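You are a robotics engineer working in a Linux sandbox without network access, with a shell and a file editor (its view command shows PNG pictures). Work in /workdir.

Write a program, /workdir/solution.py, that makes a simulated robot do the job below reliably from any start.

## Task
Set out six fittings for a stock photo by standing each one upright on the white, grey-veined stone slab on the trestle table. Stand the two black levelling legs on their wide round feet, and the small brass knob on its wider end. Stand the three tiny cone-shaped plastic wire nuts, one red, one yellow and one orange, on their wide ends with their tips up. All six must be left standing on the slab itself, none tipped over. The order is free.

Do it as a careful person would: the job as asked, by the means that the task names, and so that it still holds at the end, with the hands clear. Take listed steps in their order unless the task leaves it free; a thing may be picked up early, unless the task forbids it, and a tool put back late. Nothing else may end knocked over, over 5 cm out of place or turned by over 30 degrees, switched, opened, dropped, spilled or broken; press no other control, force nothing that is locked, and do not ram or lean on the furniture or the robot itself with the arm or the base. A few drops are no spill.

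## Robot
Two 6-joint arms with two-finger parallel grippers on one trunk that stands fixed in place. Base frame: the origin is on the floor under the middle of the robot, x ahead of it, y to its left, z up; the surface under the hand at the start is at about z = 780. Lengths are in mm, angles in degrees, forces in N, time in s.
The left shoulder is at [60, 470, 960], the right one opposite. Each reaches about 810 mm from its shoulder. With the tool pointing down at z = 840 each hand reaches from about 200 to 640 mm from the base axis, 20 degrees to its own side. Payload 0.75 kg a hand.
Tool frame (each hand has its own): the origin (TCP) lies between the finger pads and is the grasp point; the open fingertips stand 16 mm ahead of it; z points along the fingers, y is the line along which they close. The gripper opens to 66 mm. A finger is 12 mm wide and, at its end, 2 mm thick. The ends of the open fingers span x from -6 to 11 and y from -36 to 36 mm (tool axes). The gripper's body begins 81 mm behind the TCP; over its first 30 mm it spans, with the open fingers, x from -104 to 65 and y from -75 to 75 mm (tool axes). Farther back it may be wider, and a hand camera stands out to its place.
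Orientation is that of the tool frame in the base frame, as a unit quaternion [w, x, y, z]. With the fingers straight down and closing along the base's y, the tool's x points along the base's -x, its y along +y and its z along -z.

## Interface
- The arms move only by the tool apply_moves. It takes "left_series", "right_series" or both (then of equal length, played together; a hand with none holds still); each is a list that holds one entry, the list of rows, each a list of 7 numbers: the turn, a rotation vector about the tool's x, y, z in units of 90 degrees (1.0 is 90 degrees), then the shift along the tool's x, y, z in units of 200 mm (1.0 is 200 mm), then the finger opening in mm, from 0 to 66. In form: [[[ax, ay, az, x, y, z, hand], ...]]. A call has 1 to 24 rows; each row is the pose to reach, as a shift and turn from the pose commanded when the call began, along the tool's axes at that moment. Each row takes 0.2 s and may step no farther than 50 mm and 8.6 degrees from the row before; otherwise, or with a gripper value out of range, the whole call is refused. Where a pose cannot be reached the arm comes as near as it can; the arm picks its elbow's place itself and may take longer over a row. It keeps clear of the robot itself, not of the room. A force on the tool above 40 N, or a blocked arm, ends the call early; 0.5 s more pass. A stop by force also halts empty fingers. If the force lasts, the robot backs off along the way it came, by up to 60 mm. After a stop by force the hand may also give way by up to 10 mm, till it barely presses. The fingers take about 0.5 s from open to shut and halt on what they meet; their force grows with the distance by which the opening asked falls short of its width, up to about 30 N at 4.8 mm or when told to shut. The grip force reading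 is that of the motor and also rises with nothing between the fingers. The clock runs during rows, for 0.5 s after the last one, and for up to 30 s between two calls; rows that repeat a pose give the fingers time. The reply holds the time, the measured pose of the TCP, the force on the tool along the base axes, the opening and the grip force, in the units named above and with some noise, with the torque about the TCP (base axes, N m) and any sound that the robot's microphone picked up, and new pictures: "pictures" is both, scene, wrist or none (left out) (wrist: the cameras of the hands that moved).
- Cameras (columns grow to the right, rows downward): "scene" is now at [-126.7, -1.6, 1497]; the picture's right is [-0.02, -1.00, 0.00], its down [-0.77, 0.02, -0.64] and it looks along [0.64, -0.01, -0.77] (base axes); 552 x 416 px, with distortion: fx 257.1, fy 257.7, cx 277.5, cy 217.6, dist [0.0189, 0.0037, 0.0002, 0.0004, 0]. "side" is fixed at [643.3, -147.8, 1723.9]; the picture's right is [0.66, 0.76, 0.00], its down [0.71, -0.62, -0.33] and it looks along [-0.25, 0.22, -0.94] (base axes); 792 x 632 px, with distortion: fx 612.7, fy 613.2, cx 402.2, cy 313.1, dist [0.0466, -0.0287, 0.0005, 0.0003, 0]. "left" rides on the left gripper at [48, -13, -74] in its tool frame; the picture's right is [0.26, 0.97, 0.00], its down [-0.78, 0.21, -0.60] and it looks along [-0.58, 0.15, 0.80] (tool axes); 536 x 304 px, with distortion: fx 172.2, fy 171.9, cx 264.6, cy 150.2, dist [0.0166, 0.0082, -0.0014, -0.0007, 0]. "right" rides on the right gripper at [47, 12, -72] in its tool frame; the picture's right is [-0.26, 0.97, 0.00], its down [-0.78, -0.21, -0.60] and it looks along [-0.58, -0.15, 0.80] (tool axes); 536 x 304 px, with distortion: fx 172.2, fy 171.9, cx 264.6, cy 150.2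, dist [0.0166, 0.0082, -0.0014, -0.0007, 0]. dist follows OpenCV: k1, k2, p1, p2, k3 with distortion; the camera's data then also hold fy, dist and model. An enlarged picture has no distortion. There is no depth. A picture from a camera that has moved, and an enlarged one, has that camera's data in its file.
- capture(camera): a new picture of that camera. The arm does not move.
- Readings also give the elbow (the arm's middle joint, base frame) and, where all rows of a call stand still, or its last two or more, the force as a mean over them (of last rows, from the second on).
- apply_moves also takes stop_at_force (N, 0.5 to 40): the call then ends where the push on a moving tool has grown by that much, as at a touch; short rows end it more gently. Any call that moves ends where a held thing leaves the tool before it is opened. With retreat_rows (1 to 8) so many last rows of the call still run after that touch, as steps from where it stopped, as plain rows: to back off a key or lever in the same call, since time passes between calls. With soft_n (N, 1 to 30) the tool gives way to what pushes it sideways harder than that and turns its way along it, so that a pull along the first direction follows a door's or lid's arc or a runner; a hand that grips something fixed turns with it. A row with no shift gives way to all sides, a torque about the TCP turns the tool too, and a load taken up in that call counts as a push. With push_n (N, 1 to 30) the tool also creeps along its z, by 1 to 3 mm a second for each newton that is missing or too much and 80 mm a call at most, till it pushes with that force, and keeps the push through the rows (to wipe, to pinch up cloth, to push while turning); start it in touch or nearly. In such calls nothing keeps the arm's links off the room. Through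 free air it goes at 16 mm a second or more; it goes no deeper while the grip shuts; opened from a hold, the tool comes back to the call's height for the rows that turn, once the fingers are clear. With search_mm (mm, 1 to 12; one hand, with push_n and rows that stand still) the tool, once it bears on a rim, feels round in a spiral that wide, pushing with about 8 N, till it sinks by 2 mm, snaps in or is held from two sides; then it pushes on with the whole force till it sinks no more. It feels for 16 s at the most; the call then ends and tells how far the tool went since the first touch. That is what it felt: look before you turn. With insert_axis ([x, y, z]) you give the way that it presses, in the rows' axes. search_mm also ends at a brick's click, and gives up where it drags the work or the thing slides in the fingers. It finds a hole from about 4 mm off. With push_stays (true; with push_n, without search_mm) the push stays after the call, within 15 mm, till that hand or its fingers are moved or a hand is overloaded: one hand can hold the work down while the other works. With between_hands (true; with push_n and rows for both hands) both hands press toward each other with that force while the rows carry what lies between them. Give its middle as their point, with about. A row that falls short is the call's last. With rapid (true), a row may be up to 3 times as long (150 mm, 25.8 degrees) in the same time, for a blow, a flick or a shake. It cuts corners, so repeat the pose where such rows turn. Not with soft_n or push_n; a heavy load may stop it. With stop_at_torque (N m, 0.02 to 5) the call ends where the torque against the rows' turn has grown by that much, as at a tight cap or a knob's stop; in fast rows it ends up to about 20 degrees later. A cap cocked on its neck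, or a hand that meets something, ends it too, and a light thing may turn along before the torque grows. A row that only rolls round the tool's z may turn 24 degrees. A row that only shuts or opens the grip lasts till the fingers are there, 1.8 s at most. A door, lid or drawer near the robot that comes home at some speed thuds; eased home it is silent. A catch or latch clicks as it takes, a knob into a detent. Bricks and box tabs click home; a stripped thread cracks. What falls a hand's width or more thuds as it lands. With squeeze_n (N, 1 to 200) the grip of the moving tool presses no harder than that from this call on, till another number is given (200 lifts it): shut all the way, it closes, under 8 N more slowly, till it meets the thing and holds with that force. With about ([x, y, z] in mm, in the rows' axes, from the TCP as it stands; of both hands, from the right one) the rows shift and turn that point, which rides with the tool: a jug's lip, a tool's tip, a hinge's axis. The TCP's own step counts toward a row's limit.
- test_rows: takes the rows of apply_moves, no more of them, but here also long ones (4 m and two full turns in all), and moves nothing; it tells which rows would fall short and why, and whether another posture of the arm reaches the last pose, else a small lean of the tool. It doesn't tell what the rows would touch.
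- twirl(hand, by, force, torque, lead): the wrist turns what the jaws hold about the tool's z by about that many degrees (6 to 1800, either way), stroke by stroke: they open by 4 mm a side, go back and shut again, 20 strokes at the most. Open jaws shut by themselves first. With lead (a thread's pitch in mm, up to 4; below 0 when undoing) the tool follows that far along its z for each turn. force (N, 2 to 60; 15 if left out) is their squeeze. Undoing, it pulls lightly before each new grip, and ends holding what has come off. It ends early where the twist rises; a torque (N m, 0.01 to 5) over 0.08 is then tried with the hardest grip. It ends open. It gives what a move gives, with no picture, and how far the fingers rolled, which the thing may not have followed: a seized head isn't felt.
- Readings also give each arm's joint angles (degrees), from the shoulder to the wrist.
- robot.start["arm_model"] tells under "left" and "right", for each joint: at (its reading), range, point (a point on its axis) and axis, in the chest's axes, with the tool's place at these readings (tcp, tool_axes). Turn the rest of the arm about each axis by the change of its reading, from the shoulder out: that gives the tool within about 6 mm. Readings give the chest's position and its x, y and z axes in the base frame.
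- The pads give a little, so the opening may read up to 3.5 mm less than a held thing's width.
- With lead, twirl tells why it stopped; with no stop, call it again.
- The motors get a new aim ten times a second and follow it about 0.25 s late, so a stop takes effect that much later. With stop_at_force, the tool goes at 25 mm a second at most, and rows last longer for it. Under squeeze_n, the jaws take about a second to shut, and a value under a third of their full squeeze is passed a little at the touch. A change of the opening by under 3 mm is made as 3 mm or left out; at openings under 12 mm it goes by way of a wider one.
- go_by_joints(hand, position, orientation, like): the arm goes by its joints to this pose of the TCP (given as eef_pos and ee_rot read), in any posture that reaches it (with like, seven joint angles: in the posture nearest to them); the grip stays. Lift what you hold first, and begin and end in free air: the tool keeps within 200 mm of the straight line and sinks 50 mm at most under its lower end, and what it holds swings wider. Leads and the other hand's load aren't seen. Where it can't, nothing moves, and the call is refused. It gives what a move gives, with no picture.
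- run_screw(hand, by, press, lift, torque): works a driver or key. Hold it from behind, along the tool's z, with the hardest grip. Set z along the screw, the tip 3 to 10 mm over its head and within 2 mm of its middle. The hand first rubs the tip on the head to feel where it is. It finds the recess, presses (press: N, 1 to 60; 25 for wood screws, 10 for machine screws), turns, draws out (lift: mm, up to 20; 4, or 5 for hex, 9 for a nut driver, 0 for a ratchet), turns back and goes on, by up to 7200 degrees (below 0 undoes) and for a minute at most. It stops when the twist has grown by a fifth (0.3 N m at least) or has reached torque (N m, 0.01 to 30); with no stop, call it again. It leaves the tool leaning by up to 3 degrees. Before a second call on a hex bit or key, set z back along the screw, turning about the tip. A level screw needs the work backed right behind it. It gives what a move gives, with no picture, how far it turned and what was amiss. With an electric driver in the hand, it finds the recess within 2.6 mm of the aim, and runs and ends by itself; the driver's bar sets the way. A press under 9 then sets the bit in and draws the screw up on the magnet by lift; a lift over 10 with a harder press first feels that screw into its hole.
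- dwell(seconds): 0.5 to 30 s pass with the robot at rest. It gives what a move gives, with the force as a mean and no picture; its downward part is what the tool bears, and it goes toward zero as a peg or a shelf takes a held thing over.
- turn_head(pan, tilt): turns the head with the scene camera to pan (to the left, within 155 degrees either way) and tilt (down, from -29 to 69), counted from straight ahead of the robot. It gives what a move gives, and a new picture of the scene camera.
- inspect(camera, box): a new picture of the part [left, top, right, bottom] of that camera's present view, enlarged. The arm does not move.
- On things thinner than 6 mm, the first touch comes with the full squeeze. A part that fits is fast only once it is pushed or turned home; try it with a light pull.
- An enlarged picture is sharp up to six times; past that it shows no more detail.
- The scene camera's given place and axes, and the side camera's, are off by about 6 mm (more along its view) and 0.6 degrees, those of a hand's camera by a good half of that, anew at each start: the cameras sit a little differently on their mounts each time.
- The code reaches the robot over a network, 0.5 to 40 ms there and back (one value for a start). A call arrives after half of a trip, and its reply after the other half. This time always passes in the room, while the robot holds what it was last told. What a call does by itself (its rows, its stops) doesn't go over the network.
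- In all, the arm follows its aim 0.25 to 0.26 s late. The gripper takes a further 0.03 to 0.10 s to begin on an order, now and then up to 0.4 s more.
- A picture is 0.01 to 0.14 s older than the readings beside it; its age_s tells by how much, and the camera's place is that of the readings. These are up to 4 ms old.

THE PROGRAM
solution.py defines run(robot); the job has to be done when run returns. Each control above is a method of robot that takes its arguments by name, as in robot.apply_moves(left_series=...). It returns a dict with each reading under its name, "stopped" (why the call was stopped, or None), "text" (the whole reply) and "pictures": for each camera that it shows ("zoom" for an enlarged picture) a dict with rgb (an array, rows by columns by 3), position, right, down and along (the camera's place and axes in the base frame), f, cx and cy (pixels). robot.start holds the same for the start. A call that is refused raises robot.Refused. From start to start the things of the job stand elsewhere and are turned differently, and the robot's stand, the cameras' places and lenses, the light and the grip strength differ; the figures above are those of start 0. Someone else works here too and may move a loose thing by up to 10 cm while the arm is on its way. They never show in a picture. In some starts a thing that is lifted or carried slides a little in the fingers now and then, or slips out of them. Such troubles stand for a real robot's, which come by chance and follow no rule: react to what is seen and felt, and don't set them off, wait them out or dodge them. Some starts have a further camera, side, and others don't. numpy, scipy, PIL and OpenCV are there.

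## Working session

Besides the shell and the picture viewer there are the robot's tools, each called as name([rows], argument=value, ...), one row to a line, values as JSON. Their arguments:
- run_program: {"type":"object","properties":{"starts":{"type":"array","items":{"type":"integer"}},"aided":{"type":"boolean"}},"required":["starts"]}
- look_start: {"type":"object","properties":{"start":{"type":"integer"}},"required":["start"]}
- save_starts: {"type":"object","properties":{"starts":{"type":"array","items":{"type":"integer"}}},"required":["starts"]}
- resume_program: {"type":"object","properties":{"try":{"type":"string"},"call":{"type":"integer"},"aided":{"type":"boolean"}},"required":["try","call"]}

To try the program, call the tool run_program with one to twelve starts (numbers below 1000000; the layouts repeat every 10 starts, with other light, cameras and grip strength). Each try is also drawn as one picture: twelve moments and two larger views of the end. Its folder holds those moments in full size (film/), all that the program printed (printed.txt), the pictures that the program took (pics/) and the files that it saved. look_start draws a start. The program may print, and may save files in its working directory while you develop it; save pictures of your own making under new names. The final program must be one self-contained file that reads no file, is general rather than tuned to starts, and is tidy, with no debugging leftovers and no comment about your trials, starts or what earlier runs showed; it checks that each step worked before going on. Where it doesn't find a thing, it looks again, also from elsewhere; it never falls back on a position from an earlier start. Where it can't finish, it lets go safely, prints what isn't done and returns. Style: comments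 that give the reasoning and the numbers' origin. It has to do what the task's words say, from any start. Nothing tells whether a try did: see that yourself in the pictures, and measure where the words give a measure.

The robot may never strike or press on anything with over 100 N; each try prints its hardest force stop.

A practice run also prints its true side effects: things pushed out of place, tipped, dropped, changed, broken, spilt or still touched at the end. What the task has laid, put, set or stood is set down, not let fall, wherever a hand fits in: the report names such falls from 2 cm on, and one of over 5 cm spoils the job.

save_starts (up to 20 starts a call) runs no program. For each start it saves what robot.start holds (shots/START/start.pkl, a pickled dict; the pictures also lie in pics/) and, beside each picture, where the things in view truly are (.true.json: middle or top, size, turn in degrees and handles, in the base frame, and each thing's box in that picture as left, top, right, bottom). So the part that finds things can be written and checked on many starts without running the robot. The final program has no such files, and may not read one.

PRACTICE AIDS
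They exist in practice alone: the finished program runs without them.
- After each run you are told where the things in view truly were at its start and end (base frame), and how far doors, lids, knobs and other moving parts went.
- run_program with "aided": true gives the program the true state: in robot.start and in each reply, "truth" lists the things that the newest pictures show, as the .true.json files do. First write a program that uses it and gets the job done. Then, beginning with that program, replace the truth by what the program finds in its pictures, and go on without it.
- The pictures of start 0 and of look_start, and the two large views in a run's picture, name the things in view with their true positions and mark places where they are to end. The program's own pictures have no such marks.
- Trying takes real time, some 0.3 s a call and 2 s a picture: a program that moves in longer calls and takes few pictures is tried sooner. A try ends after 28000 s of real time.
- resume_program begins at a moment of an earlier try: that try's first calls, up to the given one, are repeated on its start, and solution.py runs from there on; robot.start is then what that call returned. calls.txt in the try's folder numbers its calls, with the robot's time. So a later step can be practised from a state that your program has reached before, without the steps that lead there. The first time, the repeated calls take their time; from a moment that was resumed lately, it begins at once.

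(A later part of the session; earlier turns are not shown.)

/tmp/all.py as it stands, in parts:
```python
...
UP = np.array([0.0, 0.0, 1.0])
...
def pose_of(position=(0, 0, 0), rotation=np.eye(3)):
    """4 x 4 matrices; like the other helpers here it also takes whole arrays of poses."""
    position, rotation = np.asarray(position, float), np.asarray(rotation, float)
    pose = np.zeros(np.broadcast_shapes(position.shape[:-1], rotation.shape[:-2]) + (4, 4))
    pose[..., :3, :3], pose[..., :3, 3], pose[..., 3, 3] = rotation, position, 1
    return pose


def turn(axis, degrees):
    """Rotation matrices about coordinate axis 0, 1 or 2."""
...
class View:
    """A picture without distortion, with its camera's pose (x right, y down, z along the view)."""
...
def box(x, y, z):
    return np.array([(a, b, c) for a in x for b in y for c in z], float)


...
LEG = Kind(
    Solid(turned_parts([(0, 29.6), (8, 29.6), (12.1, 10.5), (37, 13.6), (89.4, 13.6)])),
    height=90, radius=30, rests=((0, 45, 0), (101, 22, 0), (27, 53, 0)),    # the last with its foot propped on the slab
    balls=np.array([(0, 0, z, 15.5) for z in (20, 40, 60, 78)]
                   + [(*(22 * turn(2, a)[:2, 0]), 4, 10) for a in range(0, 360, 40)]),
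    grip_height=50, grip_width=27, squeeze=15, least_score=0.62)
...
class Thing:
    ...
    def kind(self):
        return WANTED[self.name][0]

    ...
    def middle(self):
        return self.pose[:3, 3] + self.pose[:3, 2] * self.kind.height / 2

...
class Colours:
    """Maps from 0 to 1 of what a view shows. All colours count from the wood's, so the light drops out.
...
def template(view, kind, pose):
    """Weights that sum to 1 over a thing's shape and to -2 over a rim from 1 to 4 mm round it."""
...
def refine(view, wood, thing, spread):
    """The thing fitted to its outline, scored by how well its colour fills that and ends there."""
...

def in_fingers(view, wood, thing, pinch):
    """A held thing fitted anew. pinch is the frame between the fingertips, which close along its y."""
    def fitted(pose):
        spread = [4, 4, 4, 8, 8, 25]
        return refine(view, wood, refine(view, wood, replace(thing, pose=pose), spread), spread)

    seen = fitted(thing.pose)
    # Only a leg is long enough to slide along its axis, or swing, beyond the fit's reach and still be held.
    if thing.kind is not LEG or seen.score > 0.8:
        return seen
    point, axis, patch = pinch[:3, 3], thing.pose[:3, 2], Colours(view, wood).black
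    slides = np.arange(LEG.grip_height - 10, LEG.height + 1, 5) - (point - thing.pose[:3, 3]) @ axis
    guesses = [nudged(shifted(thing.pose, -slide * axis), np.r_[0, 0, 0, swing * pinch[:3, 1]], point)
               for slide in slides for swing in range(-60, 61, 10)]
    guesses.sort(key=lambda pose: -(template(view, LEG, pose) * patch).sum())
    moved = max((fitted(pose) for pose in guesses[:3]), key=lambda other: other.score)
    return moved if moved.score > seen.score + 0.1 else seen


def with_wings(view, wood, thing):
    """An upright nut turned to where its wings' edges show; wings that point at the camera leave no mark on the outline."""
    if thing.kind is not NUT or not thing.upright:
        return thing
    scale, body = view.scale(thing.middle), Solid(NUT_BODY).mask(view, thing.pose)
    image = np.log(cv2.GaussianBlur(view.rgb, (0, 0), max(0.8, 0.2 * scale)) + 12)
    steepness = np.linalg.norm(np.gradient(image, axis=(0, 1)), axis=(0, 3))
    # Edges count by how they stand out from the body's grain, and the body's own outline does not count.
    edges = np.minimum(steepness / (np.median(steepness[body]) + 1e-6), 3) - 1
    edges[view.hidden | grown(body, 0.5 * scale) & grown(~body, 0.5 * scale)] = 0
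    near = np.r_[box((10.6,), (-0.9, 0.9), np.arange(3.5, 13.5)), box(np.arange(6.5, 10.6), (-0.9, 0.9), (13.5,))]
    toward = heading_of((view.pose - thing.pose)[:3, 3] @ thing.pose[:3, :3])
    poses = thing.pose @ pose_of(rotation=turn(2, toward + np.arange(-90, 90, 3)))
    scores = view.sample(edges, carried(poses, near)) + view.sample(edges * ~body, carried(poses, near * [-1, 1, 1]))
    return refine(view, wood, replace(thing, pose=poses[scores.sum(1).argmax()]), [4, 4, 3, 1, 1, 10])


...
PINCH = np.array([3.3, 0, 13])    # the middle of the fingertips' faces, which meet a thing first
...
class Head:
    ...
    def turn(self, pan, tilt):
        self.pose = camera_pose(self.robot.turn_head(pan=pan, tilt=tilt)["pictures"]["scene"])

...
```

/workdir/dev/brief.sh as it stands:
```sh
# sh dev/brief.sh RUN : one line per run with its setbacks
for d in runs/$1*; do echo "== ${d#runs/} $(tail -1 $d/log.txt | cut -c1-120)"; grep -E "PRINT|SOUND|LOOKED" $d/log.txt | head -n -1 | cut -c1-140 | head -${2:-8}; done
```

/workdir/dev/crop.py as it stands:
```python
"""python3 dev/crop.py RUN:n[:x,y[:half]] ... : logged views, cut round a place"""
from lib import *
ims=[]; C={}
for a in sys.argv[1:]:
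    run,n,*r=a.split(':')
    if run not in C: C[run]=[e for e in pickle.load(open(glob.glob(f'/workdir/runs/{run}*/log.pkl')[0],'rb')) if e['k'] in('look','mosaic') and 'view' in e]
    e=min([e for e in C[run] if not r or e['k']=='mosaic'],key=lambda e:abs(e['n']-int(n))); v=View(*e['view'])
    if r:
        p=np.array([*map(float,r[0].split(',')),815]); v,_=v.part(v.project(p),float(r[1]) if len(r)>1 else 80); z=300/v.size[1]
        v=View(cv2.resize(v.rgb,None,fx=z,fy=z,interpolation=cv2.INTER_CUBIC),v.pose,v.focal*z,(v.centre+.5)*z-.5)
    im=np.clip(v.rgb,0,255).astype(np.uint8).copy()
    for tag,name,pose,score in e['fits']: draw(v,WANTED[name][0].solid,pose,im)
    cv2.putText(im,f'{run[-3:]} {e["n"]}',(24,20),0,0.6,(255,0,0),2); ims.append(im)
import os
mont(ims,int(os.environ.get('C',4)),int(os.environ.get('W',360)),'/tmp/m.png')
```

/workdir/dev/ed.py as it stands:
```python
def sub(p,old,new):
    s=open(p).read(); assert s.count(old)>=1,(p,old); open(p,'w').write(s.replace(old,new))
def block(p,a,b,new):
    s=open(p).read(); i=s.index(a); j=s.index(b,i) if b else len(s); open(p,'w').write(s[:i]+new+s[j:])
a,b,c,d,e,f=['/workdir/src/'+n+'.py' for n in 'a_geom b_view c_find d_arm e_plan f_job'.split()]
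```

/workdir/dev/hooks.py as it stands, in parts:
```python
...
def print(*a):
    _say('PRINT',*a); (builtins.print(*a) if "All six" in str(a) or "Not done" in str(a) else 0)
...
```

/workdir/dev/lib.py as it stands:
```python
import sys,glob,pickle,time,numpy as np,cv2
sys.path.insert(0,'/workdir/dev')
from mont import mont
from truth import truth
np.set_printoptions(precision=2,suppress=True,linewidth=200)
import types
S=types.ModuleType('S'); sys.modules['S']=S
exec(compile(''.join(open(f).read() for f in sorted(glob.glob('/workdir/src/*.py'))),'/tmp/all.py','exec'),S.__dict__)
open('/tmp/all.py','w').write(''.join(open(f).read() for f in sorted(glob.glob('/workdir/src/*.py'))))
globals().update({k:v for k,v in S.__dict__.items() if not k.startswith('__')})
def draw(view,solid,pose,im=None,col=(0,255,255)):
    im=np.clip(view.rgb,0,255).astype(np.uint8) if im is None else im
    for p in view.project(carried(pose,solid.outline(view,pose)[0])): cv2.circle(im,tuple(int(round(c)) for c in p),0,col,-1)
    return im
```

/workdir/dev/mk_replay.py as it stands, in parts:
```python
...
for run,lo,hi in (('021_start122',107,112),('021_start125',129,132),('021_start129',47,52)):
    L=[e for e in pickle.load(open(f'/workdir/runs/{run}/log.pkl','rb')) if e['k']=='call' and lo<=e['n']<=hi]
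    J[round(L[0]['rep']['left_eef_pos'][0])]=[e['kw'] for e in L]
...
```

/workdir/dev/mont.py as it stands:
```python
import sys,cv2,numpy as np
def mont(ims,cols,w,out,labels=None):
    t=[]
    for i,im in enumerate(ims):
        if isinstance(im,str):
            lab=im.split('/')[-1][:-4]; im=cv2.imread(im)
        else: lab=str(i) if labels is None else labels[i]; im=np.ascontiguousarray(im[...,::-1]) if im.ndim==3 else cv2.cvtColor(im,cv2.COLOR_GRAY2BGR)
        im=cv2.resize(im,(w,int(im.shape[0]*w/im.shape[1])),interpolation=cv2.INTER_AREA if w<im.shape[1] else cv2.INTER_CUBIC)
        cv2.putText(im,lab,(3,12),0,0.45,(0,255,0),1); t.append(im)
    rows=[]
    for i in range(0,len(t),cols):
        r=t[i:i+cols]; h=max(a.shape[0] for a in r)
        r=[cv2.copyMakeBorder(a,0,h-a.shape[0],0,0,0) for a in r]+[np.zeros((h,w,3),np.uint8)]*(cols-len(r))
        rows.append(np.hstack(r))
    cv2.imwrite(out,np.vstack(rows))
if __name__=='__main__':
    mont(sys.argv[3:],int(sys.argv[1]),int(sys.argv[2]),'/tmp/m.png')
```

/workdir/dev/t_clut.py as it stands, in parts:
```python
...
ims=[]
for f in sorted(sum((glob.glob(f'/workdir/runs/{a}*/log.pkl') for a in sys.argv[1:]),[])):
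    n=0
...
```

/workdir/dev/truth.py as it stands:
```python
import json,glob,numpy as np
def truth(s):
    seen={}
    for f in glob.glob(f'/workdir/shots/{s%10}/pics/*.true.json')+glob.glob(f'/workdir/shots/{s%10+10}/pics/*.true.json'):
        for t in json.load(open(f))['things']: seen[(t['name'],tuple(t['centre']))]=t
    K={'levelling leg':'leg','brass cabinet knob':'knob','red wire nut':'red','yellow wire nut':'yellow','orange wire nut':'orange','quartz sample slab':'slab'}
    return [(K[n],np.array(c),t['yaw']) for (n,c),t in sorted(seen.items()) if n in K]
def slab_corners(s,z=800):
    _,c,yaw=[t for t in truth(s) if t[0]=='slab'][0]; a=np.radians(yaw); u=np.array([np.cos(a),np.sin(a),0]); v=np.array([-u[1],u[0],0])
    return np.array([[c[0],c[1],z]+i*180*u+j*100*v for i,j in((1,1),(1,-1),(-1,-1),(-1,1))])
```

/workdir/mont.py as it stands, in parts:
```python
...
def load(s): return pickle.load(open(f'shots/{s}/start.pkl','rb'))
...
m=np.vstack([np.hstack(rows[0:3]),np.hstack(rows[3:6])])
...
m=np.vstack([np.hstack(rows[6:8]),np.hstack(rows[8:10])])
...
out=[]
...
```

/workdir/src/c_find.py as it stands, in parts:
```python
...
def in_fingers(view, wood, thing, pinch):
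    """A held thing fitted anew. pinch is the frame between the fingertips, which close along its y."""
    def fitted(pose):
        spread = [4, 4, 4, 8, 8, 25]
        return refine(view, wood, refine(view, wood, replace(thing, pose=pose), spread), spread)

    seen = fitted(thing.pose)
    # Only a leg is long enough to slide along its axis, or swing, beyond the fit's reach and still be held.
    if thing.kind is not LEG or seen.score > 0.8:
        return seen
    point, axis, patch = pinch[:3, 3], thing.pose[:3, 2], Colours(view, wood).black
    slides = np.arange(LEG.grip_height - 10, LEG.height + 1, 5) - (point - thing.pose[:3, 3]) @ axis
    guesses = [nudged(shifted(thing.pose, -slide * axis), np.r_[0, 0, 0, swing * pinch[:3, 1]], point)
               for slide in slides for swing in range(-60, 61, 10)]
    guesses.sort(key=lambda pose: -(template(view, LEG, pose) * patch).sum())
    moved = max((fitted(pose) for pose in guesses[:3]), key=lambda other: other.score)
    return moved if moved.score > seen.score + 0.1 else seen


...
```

```bash
cd /workdir && sh dev/brief.sh 028 20; for s in 100 103 107; do echo == $s; grep -A14 "injected" runs/028_start$s/log.txt | grep -E "inj|hold|again" | cut -c1-60,62-88 | head -14; done; echo == 104; grep -E "MOVE|PRINT|SURVEY|hold.*(8[0-9][0-9]\.0, [0-9]|tilt [1-9][0-9])" runs/028_start104/log.txt | cut -c1-170 | head -50
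```

```text
== 028_start100 [341|353s] PRINT All six fittings stand on the slab.
[53|51s] PRINT injected slide at -42 -> -2
[167|177s] PRINT injected slide at 8 -> 24
[249|260s] PRINT the brass knob is no longer before the fingers
[341|353s] LOOKED ROUND ['lev', 'ora', 'lev', 'red', 'yel', 'bra']
== 028_start103 [366|386s] PRINT All six fittings stand on the slab.
[107|101s] PRINT injected slide at -43 -> -12
[290|300s] PRINT the fingers missed the yellow wire nut
[314|330s] PRINT the fingers missed the yellow wire nut
[366|386s] LOOKED ROUND ['lev', 'lev', 'ora', 'bra', 'red', 'yel']
== 028_start104 [571|603s] PRINT All six fittings stand on the slab.
[53|48s] PRINT injected slide at -63 -> -24
[86|85s] PRINT the levelling leg hangs too far askew to stand
[150|148s] PRINT injected slide at 7 -> 33
[438|461s] PRINT the levelling leg does not come to rest where it should
[555|586s] PRINT stopped in row 3 (right hand): the force on the tool passed its limit at 40 N (the readings are from after the stop); the c
[571|603s] LOOKED ROUND ['lev', 'ora', 'bra', 'yel', 'red', 'lev']
== 028_start107 [319|328s] PRINT All six fittings stand on the slab.
[319|328s] LOOKED ROUND ['lev', 'lev', 'bra', 'ora', 'red', 'yel']
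== 100
[53|51s] PRINT injected slide at -42 -> -2
[59|59s]   hold w 27.5 0.85 grip [10.7, 1.0, 7.8] tilt 21.2 ow 797.1 F [16.5, 1.2, 0.7]
[61|62s]   hold w 27.5 0.84 grip [12.2, 0.8, 10.6] tilt 19.8low 812.1 F [2.6, -1.3, -2.
[63|64s]   hold w 27.5 0.86 grip [13.1, 0.8, 13.1] tilt 18.3low 814.4 F [1.7, 0.0, -0.7
[72|71s]   hold w 27.5 0.97 grip [17.5, 1.1, 21.4] tilt 13.4low 798.6 F [7.9, -4.4, -1.
[78|77s]   again lev raw [-5.5, 3.8, 0.5] [-5.5, 3.8, 0.5] 096 tilt 0.1 head -29 TRUE [
[90|89s]   again ora raw [2.5, 0.6, 0.5] [0.8, 0.5, 0.3] 0.9 tilt 0.5 head -8 TRUE [427
[167|177s] PRINT injected slide at 8 -> 24
[171|183s]   hold w 26.8 0.95 grip [10.8, -1.1, 12.7] tilt 04 low 799.2 F [-5.9, 4.9, -
[173|186s]   hold w 26.8 0.97 grip [10.9, -0.9, 12.9] tilt 05 low 815.6 F [-0.1, 0.6, -
[175|188s]   hold w 26.8 0.97 grip [11.3, -0.8, 12.9] tilt 04 low 817.5 F [-5.1, 4.7, -
[185|196s]   hold w 26.8 0.97 grip [11.2, -0.9, 12.6] tilt 05 low 798.7 F [-5.7, 4.0, -
[191|202s]   again lev raw [0.4, 0.2, 0.0] [0.4, 0.2, 0.0] 097 tilt 0.6 head 56 TRUE [5
[203|213s]   again red raw [1.3, 0.1, 0.1] [1.1, 0.1, 0.1] 096 tilt 0.5 head 34 TRUE [4
== 103
[107|101s] PRINT injected slide at -43 -> -12
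[113|109s]   hold w 25.5 0.74 grip [19.8, -0.2, 17.2] tilt 1.5 low 786.5 F [-1.1, 1.7, 
[115|112s]   hold w 25.5 0.71 grip [19.8, -0.5, 16.4] tilt 1.9 low 817.2 F [0.7, -0.1, 
[117|114s]   hold w 25.5 0.92 grip [19.2, 0.1, 16.6] tilt 111 low 817.2 F [3.6, -2.2, -
[119|116s]   hold w 25.5 0.95 grip [19.2, -0.1, 16.7] tilt 1.4 low 817.3 F [0.6, -0.2, 
[130|124s]   hold w 23.8 0.95 grip [19.1, 0.4, 16.7] tilt 110 low 797.7 F [15.7, -8.0, 
[136|131s]   again lev raw [0.2, -0.7, 1.2] [0.2, -0.7, 1.2]0.94 tilt 0.2 head -142 TRU
[148|141s]   again ora raw [4.8, -1.2, -0.1] [2.1, -0.4, 0.4 0.97 tilt 0.4 head -150 TR
== 107
== 104
[13|5s] SURVEY slab [667.0, 65.0] ora(415,-31)0.98 yel(391,-137)0.91 lev(428,117)0.89 bra(593,-187)0.89 lev(516,313)0.87
[25|13s] SURVEY slab [667.0, 65.0] ora(415,-31)0.97 yel(391,-137)0.93 lev(428,117)0.89 bra(593,-187)0.89 lev(516,313)0.87
[37|21s] SURVEY slab [667.0, 65.0] ora(415,-31)0.98 yel(391,-137)0.92 bra(593,-187)0.89 lev(428,117)0.89 lev(516,313)0.87
[40|31s] MOVE levelling leg left lean 31/31 from [428.0, 117.0] to [666.0, 173.0, 800.0] q [32.0, 40.0, 76.0, 30.0, 74.0, -114.0] [26.0, 49.0, 56.0, -1.0, 45.0, -1.0] way
[49|43s]   hold w 26.5 0.78 grip [-1.2, -0.3, 1.0] tilt 1.1 low 816.0 F [7.3, -5.1, -0.1] TRUE [422.0, 131.0, 863.0] yaw -32.0 tilt 0 z [817.0, 908.0]
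[51|46s]   hold w 26.5 0.85 grip [-1.5, 0.5, 0.9] tilt 0.5 low 816.5 F [-3.2, 0.2, -2.6] TRUE [460.0, 140.0, 862.0] yaw -14.0 tilt 0 z [817.0, 908.0]
[53|48s]   hold w 26.5 0.92 grip [-1.3, 0.6, 1.0] tilt 0.6 low 815.3 F [-8.3, 4.6, -4.6] TRUE [499.0, 149.0, 861.0] yaw 4.0 tilt 0 z [816.0, 907.0]
[53|48s] PRINT injected slide at -63 -> -24
[59|56s]   hold w 21.9 0.44 grip [0.1, -1.5, 0.5] tilt 17.3 low 808.5 F [4.0, -2.1, -0.6] TRUE [535.0, 171.0, 840.0] yaw 42.0 tilt 11 z [788.0, 892.0]
[61|58s]   hold w 21.9 0.81 grip [38.3, -5.7, -14.1] tilt 77.3 low 826.6 F [-15.2, 5.9, -3.0] TRUE [552.0, 191.0, 851.0] yaw 73.0 tilt 22 z [796.0, 906.0]
[63|61s]   hold w 21.1 0.88 grip [38.3, -5.0, -14.4] tilt 75.4 low 822.7 F [16.8, -8.3, 2.5] TRUE [586.0, 198.0, 853.0] yaw 86.0 tilt 31 z [794.0, 912.0]
[65|63s]   hold w 20.5 0.90 grip [37.4, -6.4, -15.3] tilt 72.8 low 819.8 F [-3.4, 0.4, -1.0] TRUE [613.0, 203.0, 854.0] yaw 100.0 tilt 39 z [794.0, 915.0]
[67|64s]   hold w 20.5 0.90 grip [37.6, -6.6, -16.0] tilt 71.8 low 818.1 F [-10.2, 4.8, -2.6] TRUE [614.0, 203.0, 853.0] yaw 100.0 tilt 40 z [792.0, 913.0]
[69|67s]   hold w 20.5 0.91 grip [38.0, -6.3, -16.0] tilt 71.0 low 816.9 F [21.0, -8.8, 1.3] TRUE [581.0, 207.0, 853.0] yaw 81.0 tilt 40 z [792.0, 913.0]
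[71|69s]   hold w 20.5 0.92 grip [38.0, -5.9, -15.6] tilt 70.3 low 814.5 F [14.4, -6.1, -1.2] TRUE [550.0, 207.0, 852.0] yaw 62.0 tilt 41 z [791.0, 912.0]
[73|71s]   hold w 20.5 0.92 grip [38.2, -5.7, -15.1] tilt 68.6 low 815.5 F [10.9, -4.4, -1.4] TRUE [525.0, 203.0, 854.0] yaw 45.0 tilt 41 z [794.0, 915.0]
[75|73s]   hold w 20.5 0.93 grip [38.4, -5.6, -13.7] tilt 66.9 low 811.0 F [6.0, -2.3, -2.5] TRUE [499.0, 196.0, 852.0] yaw 27.0 tilt 41 z [791.0, 912.0]
[77|75s]   hold w 20.5 0.93 grip [39.0, -5.5, -13.4] tilt 64.7 low 814.0 F [6.8, -0.6, -1.3] TRUE [475.0, 185.0, 857.0] yaw 9.0 tilt 41 z [796.0, 917.0]
[79|78s]   hold w 20.5 0.88 grip [40.0, -5.5, -13.5] tilt 62.1 low 814.8 F [-5.1, 4.1, -2.2] TRUE [447.0, 170.0, 859.0] yaw -9.0 tilt 41 z [799.0, 920.0]
[86|85s]   hold w 20.5 0.92 grip [39.9, -5.6, -13.1] tilt 59.4 low 785.6 F [4.2, -1.9, -0.7] TRUE [421.0, 130.0, 833.0] yaw -9.0 tilt 42 z [772.0, 893.0]
[86|85s] PRINT the levelling leg hangs too far askew to stand
[132|120s] SURVEY slab [667.0, 65.0] ora(415,-31)0.97 yel(391,-137)0.92 red(444,96)0.89 bra(593,-187)0.89 lev(516,313)0.87 lev-LYING100(429,128)0.86
[135|131s] MOVE levelling leg left lean 24/24 from [515.0, 314.0] to [634.0, 191.0, 800.0] q [18.0, 20.0, 111.0, -1.0, 25.0, -2.0] [25.0, 44.0, 62.0, -1.0, 49.0, -1.0] wa
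[144|143s]   hold w 25.7 0.90 grip [-0.8, -0.2, -0.6] tilt 0.6 low 813.8 F [3.7, 0.1, -1.3] TRUE [503.0, 331.0, 859.0] yaw 113.0 tilt 0 z [814.0, 905.0]
[146|145s]   hold w 25.7 0.92 grip [-0.9, 0.3, -0.5] tilt 0.8 low 815.2 F [-3.2, -0.6, -0.3] TRUE [526.0, 306.0, 861.0] yaw 112.0 tilt 0 z [816.0, 906.0]
[148|147s]   hold w 25.7 0.92 grip [-0.7, -0.0, -0.8] tilt 0.6 low 815.9 F [1.5, 0.5, -2.7] TRUE [551.0, 281.0, 862.0] yaw 110.0 tilt 0 z [817.0, 907.0]
[150|148s]   hold w 25.7 0.93 grip [-0.7, 0.3, -0.7] tilt 0.6 low 818.9 F [-1.5, 1.6, -0.5] TRUE [576.0, 258.0, 865.0] yaw 109.0 tilt 0 z [819.0, 910.0]
[150|148s] PRINT injected slide at 7 -> 33
[154|154s]   hold w 23.8 0.96 grip [13.0, 0.4, 14.7] tilt 1.6 low 800.1 F [-14.5, 7.8, -2.9] TRUE [595.0, 237.0, 847.0] yaw 94.0 tilt 1 z [801.0, 892.0]
[156|156s]   hold w 23.8 0.96 grip [12.8, 0.3, 14.6] tilt 1.5 low 815.9 F [-12.8, 5.8, -3.3] TRUE [618.0, 213.0, 862.0] yaw 93.0 tilt 1 z [817.0, 908.0]
[168|165s]   hold w 23.8 0.97 grip [13.3, 0.0, 14.1] tilt 0.3 low 799.6 F [1.3, 0.2, -1.0] TRUE [624.0, 211.0, 845.0] yaw 93.0 tilt 0 z [800.0, 890.0]
[183|174s] SURVEY slab [667.0, 65.0] ora(415,-31)0.97 yel(391,-137)0.93 lev*(634,192)0.93 red(444,96)0.90 bra(593,-187)0.89 lev-LYING100(429,128)0.86
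[186|184s] MOVE orange wire nut left lean 31/31 from [415.0, -32.0] to [623.0, 106.0, 800.0] q [64.0, 54.0, 59.0, -35.0, 60.0, 85.0] [36.0, 52.0, 58.0, -19.0, 42.0, 34.0]
[199|201s]   hold w 10.8 0.86 grip [0.2, -0.0, 0.8] tilt 1.4 low 819.5 F [-1.4, 3.0, -2.9] TRUE [409.0, -17.0, 831.0] yaw -171.0 tilt 0 z [819.0, 844.0]
[201|207s]   hold w 10.8 0.95 grip [-0.4, 0.3, 2.7] tilt 0.7 low 816.0 F [3.1, -2.7, -1.5] TRUE [616.0, 124.0, 829.0] yaw 170.0 tilt 0 z [817.0, 841.0]
[211|214s]   hold w 10.8 0.97 grip [-0.3, 0.3, 2.5] tilt 0.4 low 799.6 F [19.0, -14.7, -0.4] TRUE [614.0, 123.0, 812.0] yaw 169.0 tilt 0 z [800.0, 824.0]
[226|223s] SURVEY slab [667.0, 65.0] yel(391,-137)0.93 lev*(635,192)0.92 ora*(621,104)0.91 red(444,96)0.90 bra(593,-187)0.89 lev-LYING100(429,128)0.86
[229|232s] MOVE brass knob right lean 31/31 from [594.0, -187.0] to [601.0, -69.0, 800.0] q [29.0, 41.0, 80.0, 1.0, 26.0, 5.0] [38.0, 54.0, 51.0, 1.0, 43.0, 5.0] way 2
[242|248s]   hold w 17.0 0.94 grip [1.3, 0.3, 0.5] tilt 1.7 low 815.2 F [2.7, 1.6, -2.0] TRUE [588.0, -171.0, 829.0] yaw 78.0 tilt 0 z [815.0, 843.0]
[244|251s]   hold w 17.0 0.96 grip [0.8, 0.2, 0.8] tilt 2.1 low 816.5 F [-11.6, -8.7, -2.6] TRUE [593.0, -54.0, 830.0] yaw 87.0 tilt 0 z [816.0, 844.0]
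[255|259s]   hold w 17.0 0.96 grip [1.4, 0.1, 0.7] tilt 2.6 low 799.9 F [14.3, 10.5, -2.7] TRUE [593.0, -53.0, 814.0] yaw 87.0 tilt 0 z [800.0, 828.0]
[270|268s] SURVEY slab [667.0, 65.0] lev*(634,192)0.92 yel(391,-137)0.91 ora*(622,104)0.90 red(444,96)0.90 bra*(600,-69)0.86 lev-LYING100(428,128)0.86
[273|277s] MOVE yellow wire nut left lean 38/38 from [392.0, -137.0] to [602.0, 32.0, 800.0] q [62.0, 54.0, 61.0, -2.0, 26.0, 1.0] [39.0, 53.0, 59.0, -1.0, 29.0, -0.0] wa
[290|298s]   hold w 11.9 0.83 grip [1.4, 0.3, -0.6] tilt 0.3 low 817.1 F [-4.9, 8.2, -2.4] TRUE [386.0, -123.0, 830.0] yaw -54.0 tilt 0 z [818.0, 842.0]
[293|304s]   hold w 11.9 0.87 grip [0.8, 0.2, -0.3] tilt 0.7 low 814.8 F [-2.2, 2.1, -2.7] TRUE [594.0, 50.0, 827.0] yaw -32.0 tilt 1 z [815.0, 839.0]
[304|312s]   hold w 11.9 0.89 grip [1.3, 0.4, -0.5] tilt 0.6 low 799.9 F [-3.1, 2.9, -2.8] TRUE [594.0, 48.0, 812.0] yaw -33.0 tilt 0 z [800.0, 824.0]
[319|322s] SURVEY slab [667.0, 65.0] lev*(634,192)0.92 ora*(621,104)0.90 red(444,96)0.90 bra*(600,-70)0.86 yel*(601,31)0.84 lev-LYING100(428,128)0.86
[325|336s] MOVE levelling leg left lean 24/24 from [430.0, 130.0] to [475.0, -15.0, 780.0] q [33.0, 36.0, 88.0, 28.0, 57.0, -102.0] [48.0, 49.0, 63.0, 4.0, 44.0, -13.0] w
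[334|348s]   hold w 24.3 0.34 grip [-0.4, 0.8, 0.7] tilt 101.0 low 816.5 F [11.6, -7.3, -1.7] TRUE [424.0, 146.0, 839.0] yaw -36.0 tilt 100 z [792.0, 886.0]
[336|351s]   hold w 24.3 0.67 grip [-0.7, 0.5, 1.0] tilt 108.6 low 813.0 F [7.7, -5.9, -0.8] TRUE [435.0, 110.0, 840.0] yaw -20.0 tilt 100 z [793.0, 887.0]
```

```bash
cd /workdir && C=4 W=450 OMP_NUM_THREADS=1 python3 dev/crop.py 028_start104:53 028_start104:59 028_start104:61 028_start104:65 028_start104:331 028_start104:334 028_start104:336 028_start104:340 028_start103:113 028_start100:59 028_start104:420 028_start104:428; sed -n '/^\[325|/,/^\[450/p' runs/028_start104/log.txt | grep -vE "fingers|touch" | cut -c1-175 | sed 's/F \[[^]]*\]//' | head -60
```

```text
[325|336s]   again lev raw [3.5, -3.0, -0.5] [3.4, -2.9, -0.5] 0.59 tilt 101.1 head -123 TRUE [422.0, 144.0, 801.0] yaw -45.0 tilt 100 z [755.0, 848.0]
[325|336s] MOVE levelling leg left lean 24/24 from [430.0, 130.0] to [475.0, -15.0, 780.0] q [33.0, 36.0, 88.0, 28.0, 57.0, -102.0] [48.0, 49.0, 63.0, 4.0, 44.0, -13.0] way 2
[327|339s]   follow [-1.3, 1.7, -1.3] 0.84 miss [0.6, -4.0, 52.8] z 810.4 wing 81
[329|342s]   follow [-1.3, 1.6, -0.6] 0.92 miss [0.7, -3.5, 16.3] z 809.7 wing 78
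[331|343s]   follow [0.4, -0.5, -0.7] 0.94 miss [-0.8, -0.2, 0.7] z 808.6 wing 77
[334|348s]   hold w 24.3 0.34 grip [-0.4, 0.8, 0.7] tilt 101.0 low 816.5  TRUE [424.0, 146.0, 839.0] yaw -36.0 tilt 100 z [792.0, 886.0]
[336|351s]   hold w 24.3 0.67 grip [-0.7, 0.5, 1.0] tilt 108.6 low 813.0  TRUE [435.0, 110.0, 840.0] yaw -20.0 tilt 100 z [793.0, 887.0]
[338|354s]   hold w 24.3 0.71 grip [-0.7, 1.0, 2.3] tilt 108.9 low 814.2  TRUE [445.0, 73.0, 843.0] yaw -5.0 tilt 100 z [796.0, 890.0]
[340|357s]   hold w 24.3 0.94 grip [-1.2, 0.1, -0.1] tilt 101.3 low 823.9  TRUE [456.0, 37.0, 846.0] yaw 10.0 tilt 100 z [799.0, 892.0]
[342|360s]   hold w 24.3 0.97 grip [-0.5, 0.3, 0.7] tilt 99.6 low 816.9  TRUE [469.0, 1.0, 841.0] yaw 26.0 tilt 99 z [794.0, 888.0]
[353|370s]   hold w 24.0 0.97 grip [-0.6, 0.1, 0.6] tilt 100.2 low 778.2  TRUE [466.0, 4.0, 802.0] yaw 26.0 tilt 100 z [754.0, 849.0]
[358|377s]   again lev raw [1.6, 0.3, -1.0] [1.6, 0.3, -1.0] 0.94 tilt 100.3 head -60 TRUE [467.0, 5.0, 801.0] yaw 26.0 tilt 100 z [755.0, 848.0]
[367|380s] SURVEY slab [667.0, 65.0] red(444,96)0.93 lev*(634,192)0.92 ora*(621,104)0.91 bra*(600,-70)0.86 yel*(601,31)0.84 lev-LYING100(474,-11)0.88
[370|389s]   again lev raw [-0.2, 0.6, 0.9] [-0.2, 0.4, 0.5] 0.92 tilt 100.8 head -60 TRUE [467.0, 5.0, 801.0] yaw 26.0 tilt 100 z [755.0, 848.0]
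[373|392s]   again lev raw [0.4, 1.3, -0.8] [0.3, 1.1, -0.9] 0.92 tilt 100.5 head -60 TRUE [467.0, 5.0, 801.0] yaw 26.0 tilt 100 z [755.0, 848.0]
[373|392s] MOVE levelling leg right lean 31/31 from [474.0, -11.0] to [445.0, -135.0, 780.0] q [40.0, 53.0, 58.0, 33.0, 54.0, -67.0] [32.0, 32.0, 98.0, 44.0, 37.0, -80.0] way 
[375|396s]   follow [-0.2, 0.4, 0.3] 0.94 miss [-0.4, 0.6, 50.6] z 808.3 wing -66
[377|399s]   follow [-0.2, -0.1, 0.3] 0.94 miss [-0.8, -0.6, 16.2] z 808.4 wing -66
[379|400s]   follow [0.1, -0.2, 0.2] 0.94 miss [0.7, 2.1, 1.2] z 808.5 wing -65
[381|402s]   follow [0.1, 0.3, 0.1] 0.94 miss [-0.8, -0.8, 14.2] z 808.5 wing -66
[383|404s]   follow [0.0, -0.1, 0.0] 0.94 miss [-0.1, -0.5, -1.4] z 808.4 wing -65
[386|409s]   hold w 24.3 0.17 grip [8.3, -3.7, 4.5] tilt 149.0 low 786.8  TRUE [469.0, 7.0, 838.0] yaw 4.0 tilt 100 z [791.0, 886.0]
[388|412s]   hold w 24.3 0.41 grip [6.6, -4.9, 6.5] tilt 156.5 low 812.5  TRUE [463.0, -27.0, 866.0] yaw 1.0 tilt 100 z [818.0, 913.0]
[390|414s]   hold w 24.3 0.38 grip [6.8, -4.2, 6.0] tilt 155.7 low 814.3  TRUE [456.0, -58.0, 867.0] yaw -2.0 tilt 100 z [820.0, 914.0]
[392|416s]   hold w 24.3 0.42 grip [7.1, -4.0, 6.6] tilt 154.5 low 815.5  TRUE [450.0, -88.0, 869.0] yaw -5.0 tilt 100 z [822.0, 916.0]
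[394|419s]   hold w 24.3 0.44 grip [7.9, -4.0, 5.4] tilt 153.7 low 817.4  TRUE [443.0, -118.0, 870.0] yaw -8.0 tilt 100 z [823.0, 917.0]
[411|433s]   hold w 24.3 0.44 grip [7.5, -5.3, 8.5] tilt 157.9 low 757.1  TRUE [435.0, -115.0, 812.0] yaw -7.0 tilt 98 z [767.0, 858.0]
[413|437s]   hold w 24.3 0.36 grip [7.3, -5.7, 8.5] tilt 158.2 low 813.9  TRUE [434.0, -115.0, 869.0] yaw -7.0 tilt 97 z [824.0, 914.0]
[415|439s]   hold w 24.3 0.39 grip [7.4, -5.6, 9.4] tilt 155.5 low 815.7  TRUE [449.0, -88.0, 872.0] yaw -5.0 tilt 100 z [825.0, 919.0]
[417|442s]   hold w 24.3 0.37 grip [6.5, -5.8, 10.6] tilt 155.7 low 814.6  TRUE [456.0, -58.0, 871.0] yaw -3.0 tilt 100 z [824.0, 918.0]
[419|444s]   hold w 24.3 0.40 grip [6.9, -6.2, 10.9] tilt 155.6 low 815.4  TRUE [464.0, -27.0, 872.0] yaw 0.0 tilt 99 z [825.0, 919.0]
[421|447s]   hold w 24.3 0.41 grip [6.8, -6.6, 12.0] tilt 155.6 low 817.9  TRUE [471.0, 7.0, 876.0] yaw 3.0 tilt 100 z [828.0, 923.0]
[438|461s]   hold w 24.0 0.40 grip [6.6, -6.5, 11.8] tilt 158.0 low 756.7  TRUE [460.0, 6.0, 814.0] yaw 4.0 tilt 97 z [769.0, 860.0]
[438|461s] PRINT the levelling leg does not come to rest where it should
```

View /tmp/m.png

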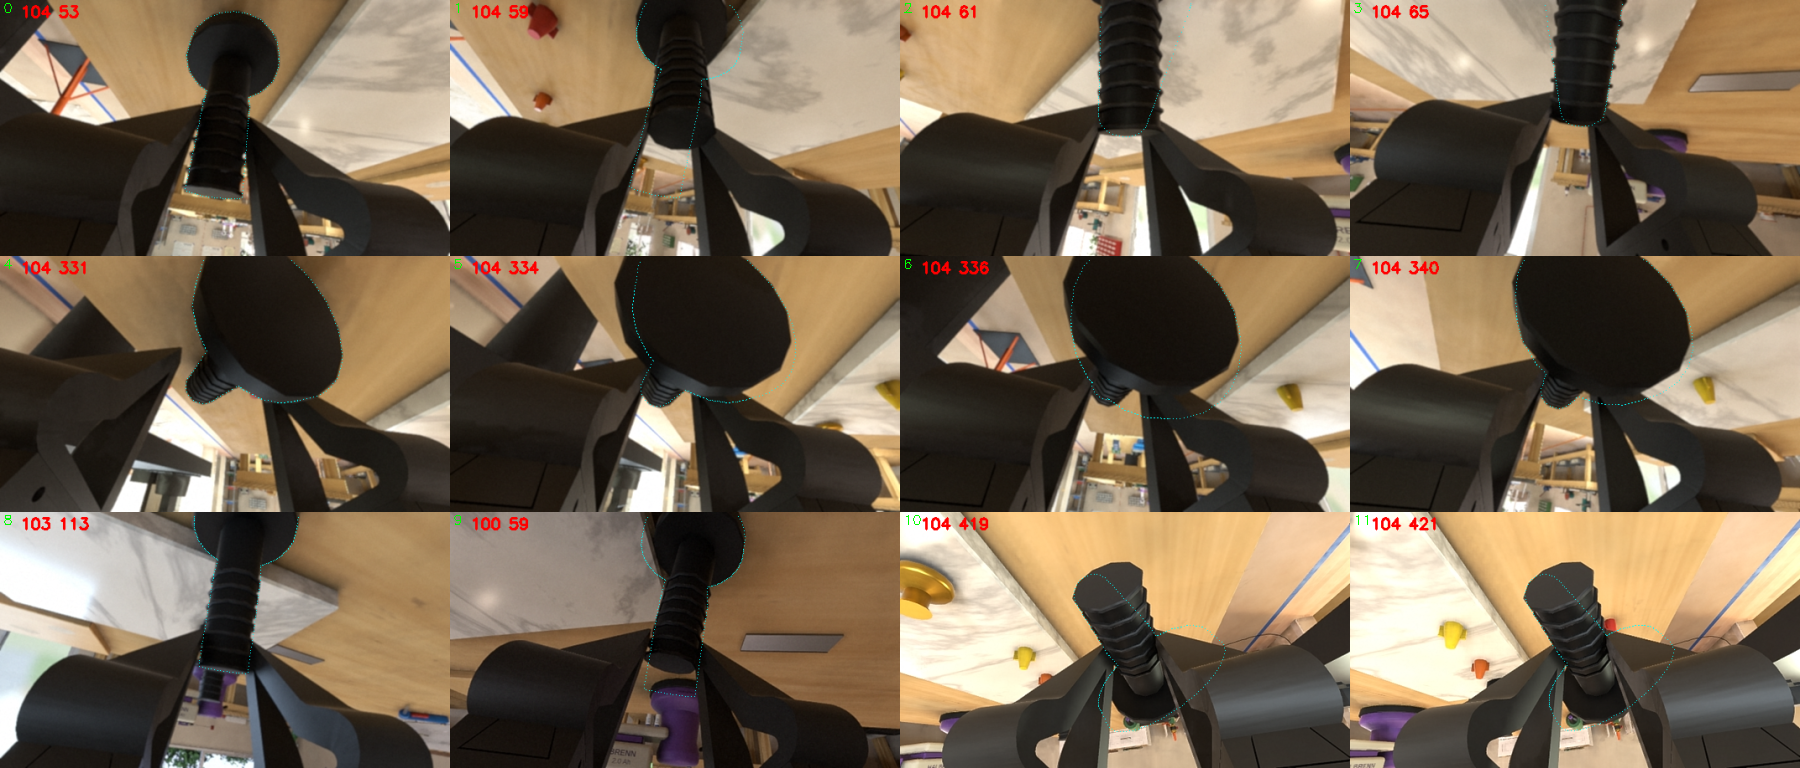

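```bash
cd /workdir && PYTHONPATH=dev python3 - <<'EOF'
from ed import *
block(c,'def in_fingers(','def with_wings(','''def in_fingers(view, wood, thing, pinch):
    """A held thing fitted anew. pinch is the frame between the fingertips, which close along its y."""
    def fitted(pose, times):
        seen = replace(thing, pose=pose)
        for _ in range(times):
            seen = refine(view, wood, seen, [4, 4, 4, 8, 8, 25])
        return seen

    seen = fitted(thing.pose, 2)
    # Only a leg is long enough to slide along its axis, or swing, beyond the fit's reach and still be held.
    if thing.kind is not LEG or seen.score > 0.9:
        return seen
    # The jaws keep it square to themselves, which leaves the height at which they hold it and its swing to be found.
    x, _, z = thing.pose[:3, 2] @ pinch[:3, :3]
    swings = pinch @ pose_of(rotation=turn(1, np.degrees(np.arctan2(x, z)) + np.arange(-40, 41, 8)))
    guesses = [swing @ pose_of(-height * UP) for swing in swings for height in np.arange(40, LEG.height + 1, 5)]
    black = Colours(view, wood).black
    guesses.sort(key=lambda pose: -(template(view, LEG, pose) * black).sum())
    moved = max((fitted(pose, 3) for pose in guesses[:4]), key=lambda other: other.score)
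    return moved if moved.score > seen.score + 0.06 else seen


''')
EOF
cat > dev/t_slide.py <<'EOF'
"""re-run the in-hand check of legs on logged pictures, against the truth where there is one"""
from lib import *
def one(f):
    hold=None; out=[]
    for e in pickle.load(open(f,'rb')):
        if e['k']!='look' or not e['fits']: continue
        tag,name,pose,score=e['fits'][-1]; inv=np.linalg.inv(e['pose'])
        if 'leg' not in name: continue
        if tag=='follow': hold=inv@pose
        if tag!='hold' or hold is None: continue
        v=View(*e['view']); t0=time.time()
        t=in_fingers(v,e['wood'],Thing(name,e['pose']@hold),e['pose']@pose_of(PINCH)); hold=inv@t.pose; o=Thing(name,pose)
        T=[q for q in e['truth'] or [] if 'leg' in q['name'] and 'size' in q]
        if T: q=min(T,key=lambda q:np.linalg.norm(q['centre']-t.middle)); dz,dt=t.middle[2]-q['centre'][2],t.tilt-q['tilt']
        else: dz,dt=t.middle[2]-o.middle[2],t.tilt-o.tilt
        out.append((f.split('/')[-2],e['n'],bool(T),score,t.score,dz,dt,t.tilt,time.time()-t0,draw(v,t.kind.solid,t.pose)))
    return out
from multiprocessing import Pool
with Pool(2) as P: R=sum(P.map(one,sorted(sum((glob.glob(f'/workdir/runs/{a}*/log.pkl') for a in sys.argv[1:]),[]))),[])
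ims=[]
for r in R:
    if abs(r[5])>4 or abs(r[6])>7:
        print('%s %d truth %s old %.2f new %.2f dz %.0f dtilt %.0f tilt %.0f %.1fs'%r[:9]); cv2.putText(r[9],'%s %d'%(r[0][-3:],r[1]),(24,20),0,0.6,(255,0,0),2); ims.append(r[9])
print(len(R),np.percentile([r[4] for r in R],[0,1,5,10,50]).round(2),'time',np.mean([r[8] for r in R]))
if ims: mont(ims[:16],4,400,'/tmp/m.png')
EOF
OMP_NUM_THREADS=1 python3 dev/t_slide.py 018 019 020 021 024 028
```

```text
021_start121 51 truth False old 0.54 new 0.61 dz 11 dtilt 13 tilt 14 0.4s
021_start122 109 truth False old 0.50 new 0.95 dz -30 dtilt 2 tilt 2 0.5s
021_start122 111 truth False old 0.43 new 0.94 dz -28 dtilt -2 tilt 2 0.0s
021_start122 113 truth False old 0.26 new 0.97 dz -18 dtilt 44 tilt 50 0.5s
021_start122 128 truth False old -0.09 new 0.98 dz -5 dtilt 68 tilt 72 1.2s
021_start122 131 truth False old 0.07 new 0.95 dz -9 dtilt 58 tilt 63 1.7s
021_start122 148 truth False old -0.09 new 0.89 dz -9 dtilt 58 tilt 64 1.2s
021_start125 131 truth False old 0.39 new 0.85 dz -13 dtilt -1 tilt 1 0.4s
021_start125 133 truth False old 0.17 new 0.97 dz -8 dtilt 31 tilt 33 0.4s
021_start125 139 truth False old 0.22 new 0.95 dz -7 dtilt 32 tilt 34 0.0s
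021_start125 141 truth False old 0.18 new 0.75 dz -7 dtilt 31 tilt 35 0.4s
021_start125 147 truth False old 0.22 new 0.80 dz 0 dtilt 33 tilt 40 0.4s
028_start100 59 truth True old 0.85 new 0.84 dz 12 dtilt 6 tilt 20 0.4s
028_start104 59 truth True old 0.44 new 0.47 dz 18 dtilt 2 tilt 13 0.4s
028_start104 61 truth True old 0.81 new 0.32 dz 16 dtilt -10 tilt 12 0.5s
028_start104 63 truth True old 0.88 new 0.66 dz -6 dtilt 19 tilt 50 0.3s
028_start104 65 truth True old 0.90 new 0.87 dz 10 dtilt 39 tilt 78 0.9s
028_start104 67 truth True old 0.90 new 0.86 dz 9 dtilt 37 tilt 77 1.4s
028_start104 69 truth True old 0.91 new 0.94 dz 5 dtilt 34 tilt 74 1.3s
028_start104 71 truth True old 0.92 new 0.95 dz 5 dtilt 34 tilt 75 0.0s
028_start104 73 truth True old 0.92 new 0.94 dz 5 dtilt 33 tilt 74 0.0s
028_start104 75 truth True old 0.93 new 0.93 dz 4 dtilt 32 tilt 73 0.0s
028_start104 77 truth True old 0.93 new 0.93 dz 3 dtilt 31 tilt 72 0.0s
028_start104 79 truth True old 0.88 new 0.88 dz 3 dtilt 28 tilt 69 1.0s
028_start104 86 truth True old 0.92 new 0.91 dz 1 dtilt 26 tilt 68 0.1s
362 [0.32 0.63 0.73 0.78 0.93] time 0.22401515554986606
```

```bash
cd /workdir/dev && cat > t_tmp.py <<'EOF'
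from lib import *
ims=[]
for run,n in (('028_start104',59),('028_start100',59),('021_start121',51),('028_start104',67)):
    e=[e for e in pickle.load(open(f'/workdir/runs/{run}/log.pkl','rb')) if e['k']=='look' and e['n']==n][0]
    v=View(*e['view']); C=Colours(v,e['wood']); im=np.clip(v.rgb,0,255).astype(np.uint8).copy()
    b=np.repeat((C.black*255).astype(np.uint8)[...,None],3,-1); b[v.hidden]=b[v.hidden]//2+[0,0,120]
    ims+=[np.clip(255*(im/255.)**0.6,0,255).astype(np.uint8),b.astype(np.uint8)]
    print(n,e['width'],e['pose'].round(2)[:3].tolist(),[q for q in e['truth'] or [] if 'leg' in q['name']][:1])
mont(ims,4,450,'/tmp/m.png')
EOF
python3 t_tmp.py
```

```text
59 21.9 [[-0.15, 0.98, 0.09, 547.85], [0.84, 0.18, -0.5, 148.05], [-0.51, -0.0, -0.86, 878.35]] [{'name': 'levelling leg', 'centre': [535.0, 171.0, 840.0], 'size': [60.0, 60.0, 90.0], 'yaw': 42.0, 'tilt': 11, 'foot_top_z': [788.0, 892.0]}]
59 27.5 [[-0.87, 0.31, 0.39, 631.6], [0.29, 0.95, -0.11, 288.52], [-0.41, 0.01, -0.91, 879.14]] [{'name': 'levelling leg', 'centre': [432.0, 266.0, 825.0], 'size': [60.0, 60.0, 90.0], 'yaw': 84.0, 'tilt': 0, 'foot_top_z': [780.0, 870.0]}]
51 24.4 [[-0.66, -0.64, 0.39, 562.1], [-0.55, 0.77, 0.32, -51.26], [-0.51, 0.0, -0.86, 888.86]] []
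67 20.5 [[-0.77, 0.43, 0.47, 662.82], [0.37, 0.9, -0.22, 174.39], [-0.52, -0.0, -0.86, 880.43]] [{'name': 'levelling leg', 'centre': [614.0, 203.0, 853.0], 'size': [60.0, 60.0, 90.0], 'yaw': 100.0, 'tilt': 40, 'foot_top_z': [792.0, 913.0]}]
```

View /tmp/m.png

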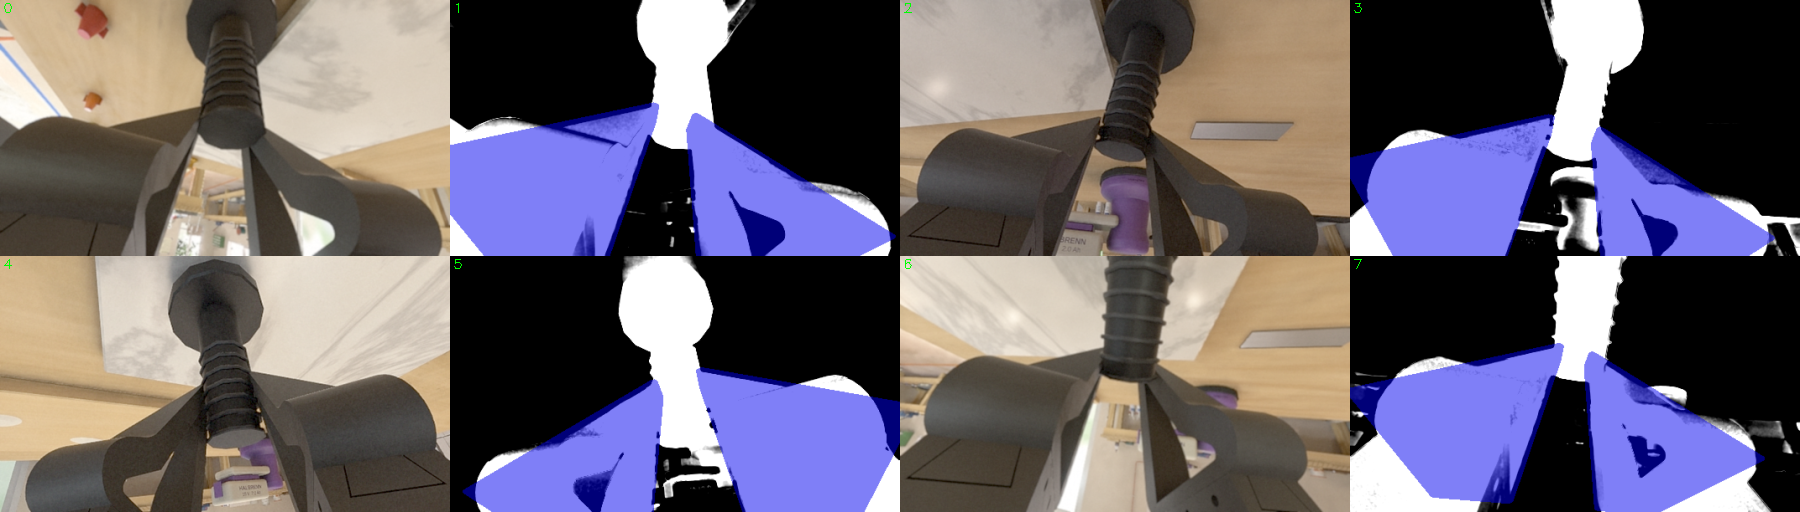

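```bash
cd /workdir && PYTHONPATH=dev python3 - <<'EOF'
from ed import *
sub(c,'''    guesses = [swing @ pose_of(-height * UP) for swing in swings for height in np.arange(40, LEG.height + 1, 5)]
''','''    guesses = [swing @ pose_of(-held) for swing in swings for held in box((-9, 0, 9), (0,), range(42, 91, 6))]
''')
sub(c,'seen.score + 0.06 else','seen.score + 0.1 else')
sub(c,'np.arange(-40, 41, 8)','np.arange(-40, 41, 10)')
sub(c,"seen.score > 0.9:","seen.score > 0.85:")
EOF
OMP_NUM_THREADS=1 python3 dev/t_slide.py 018 019 020 021 024 028
```

```text
021_start121 51 truth False old 0.54 new 0.73 dz 12 dtilt 6 tilt 7 0.6s
021_start122 109 truth False old 0.50 new 0.95 dz -30 dtilt 2 tilt 2 0.5s
021_start122 111 truth False old 0.43 new 0.94 dz -28 dtilt -2 tilt 2 0.0s
021_start122 113 truth False old 0.26 new 0.97 dz -18 dtilt 44 tilt 50 0.6s
021_start122 128 truth False old -0.09 new 0.98 dz -4 dtilt 71 tilt 76 1.6s
021_start122 131 truth False old 0.07 new 0.87 dz -3 dtilt 69 tilt 74 0.1s
021_start122 148 truth False old -0.09 new 0.92 dz 1 dtilt 75 tilt 81 0.1s
021_start125 131 truth False old 0.39 new 0.85 dz -13 dtilt -2 tilt 0 0.5s
021_start125 133 truth False old 0.17 new 0.98 dz -10 dtilt 33 tilt 35 0.5s
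021_start125 139 truth False old 0.22 new 0.95 dz -8 dtilt 33 tilt 36 0.0s
021_start125 141 truth False old 0.18 new 0.75 dz -8 dtilt 32 tilt 37 0.7s
021_start125 147 truth False old 0.22 new 0.73 dz -8 dtilt 30 tilt 37 0.7s
028_start100 59 truth True old 0.85 new 0.84 dz 14 dtilt 5 tilt 19 0.6s
028_start103 74 truth True old 0.78 new 0.88 dz 5 dtilt 3 tilt 3 0.5s
028_start103 113 truth True old 0.74 new 0.73 dz 21 dtilt 10 tilt 20 0.6s
028_start104 59 truth True old 0.44 new 0.78 dz 8 dtilt -6 tilt 5 0.5s
028_start104 61 truth True old 0.81 new 0.64 dz 4 dtilt -13 tilt 9 0.5s
028_start104 63 truth True old 0.88 new 0.68 dz -1 dtilt -22 tilt 9 0.5s
028_start104 65 truth True old 0.90 new 0.53 dz -5 dtilt -30 tilt 9 0.5s
028_start104 67 truth True old 0.90 new 0.51 dz -6 dtilt -31 tilt 9 0.4s
028_start104 69 truth True old 0.91 new 0.47 dz -4 dtilt -31 tilt 9 0.5s
028_start104 71 truth True old 0.92 new 0.54 dz -7 dtilt -31 tilt 10 0.5s
028_start104 73 truth True old 0.92 new 0.53 dz -10 dtilt -28 tilt 13 0.4s
028_start104 75 truth True old 0.93 new 0.59 dz -11 dtilt -29 tilt 12 0.4s
028_start104 77 truth True old 0.93 new 0.60 dz -11 dtilt -29 tilt 12 0.4s
028_start104 79 truth True old 0.88 new 0.65 dz -10 dtilt -28 tilt 13 0.5s
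028_start104 86 truth True old 0.92 new 0.59 dz -12 dtilt -31 tilt 11 0.5s
028_start104 386 truth True old 0.17 new 0.81 dz 6 dtilt 8 tilt 108 0.5s
362 [0.47 0.53 0.7  0.77 0.93] time 0.18979419529108713
```

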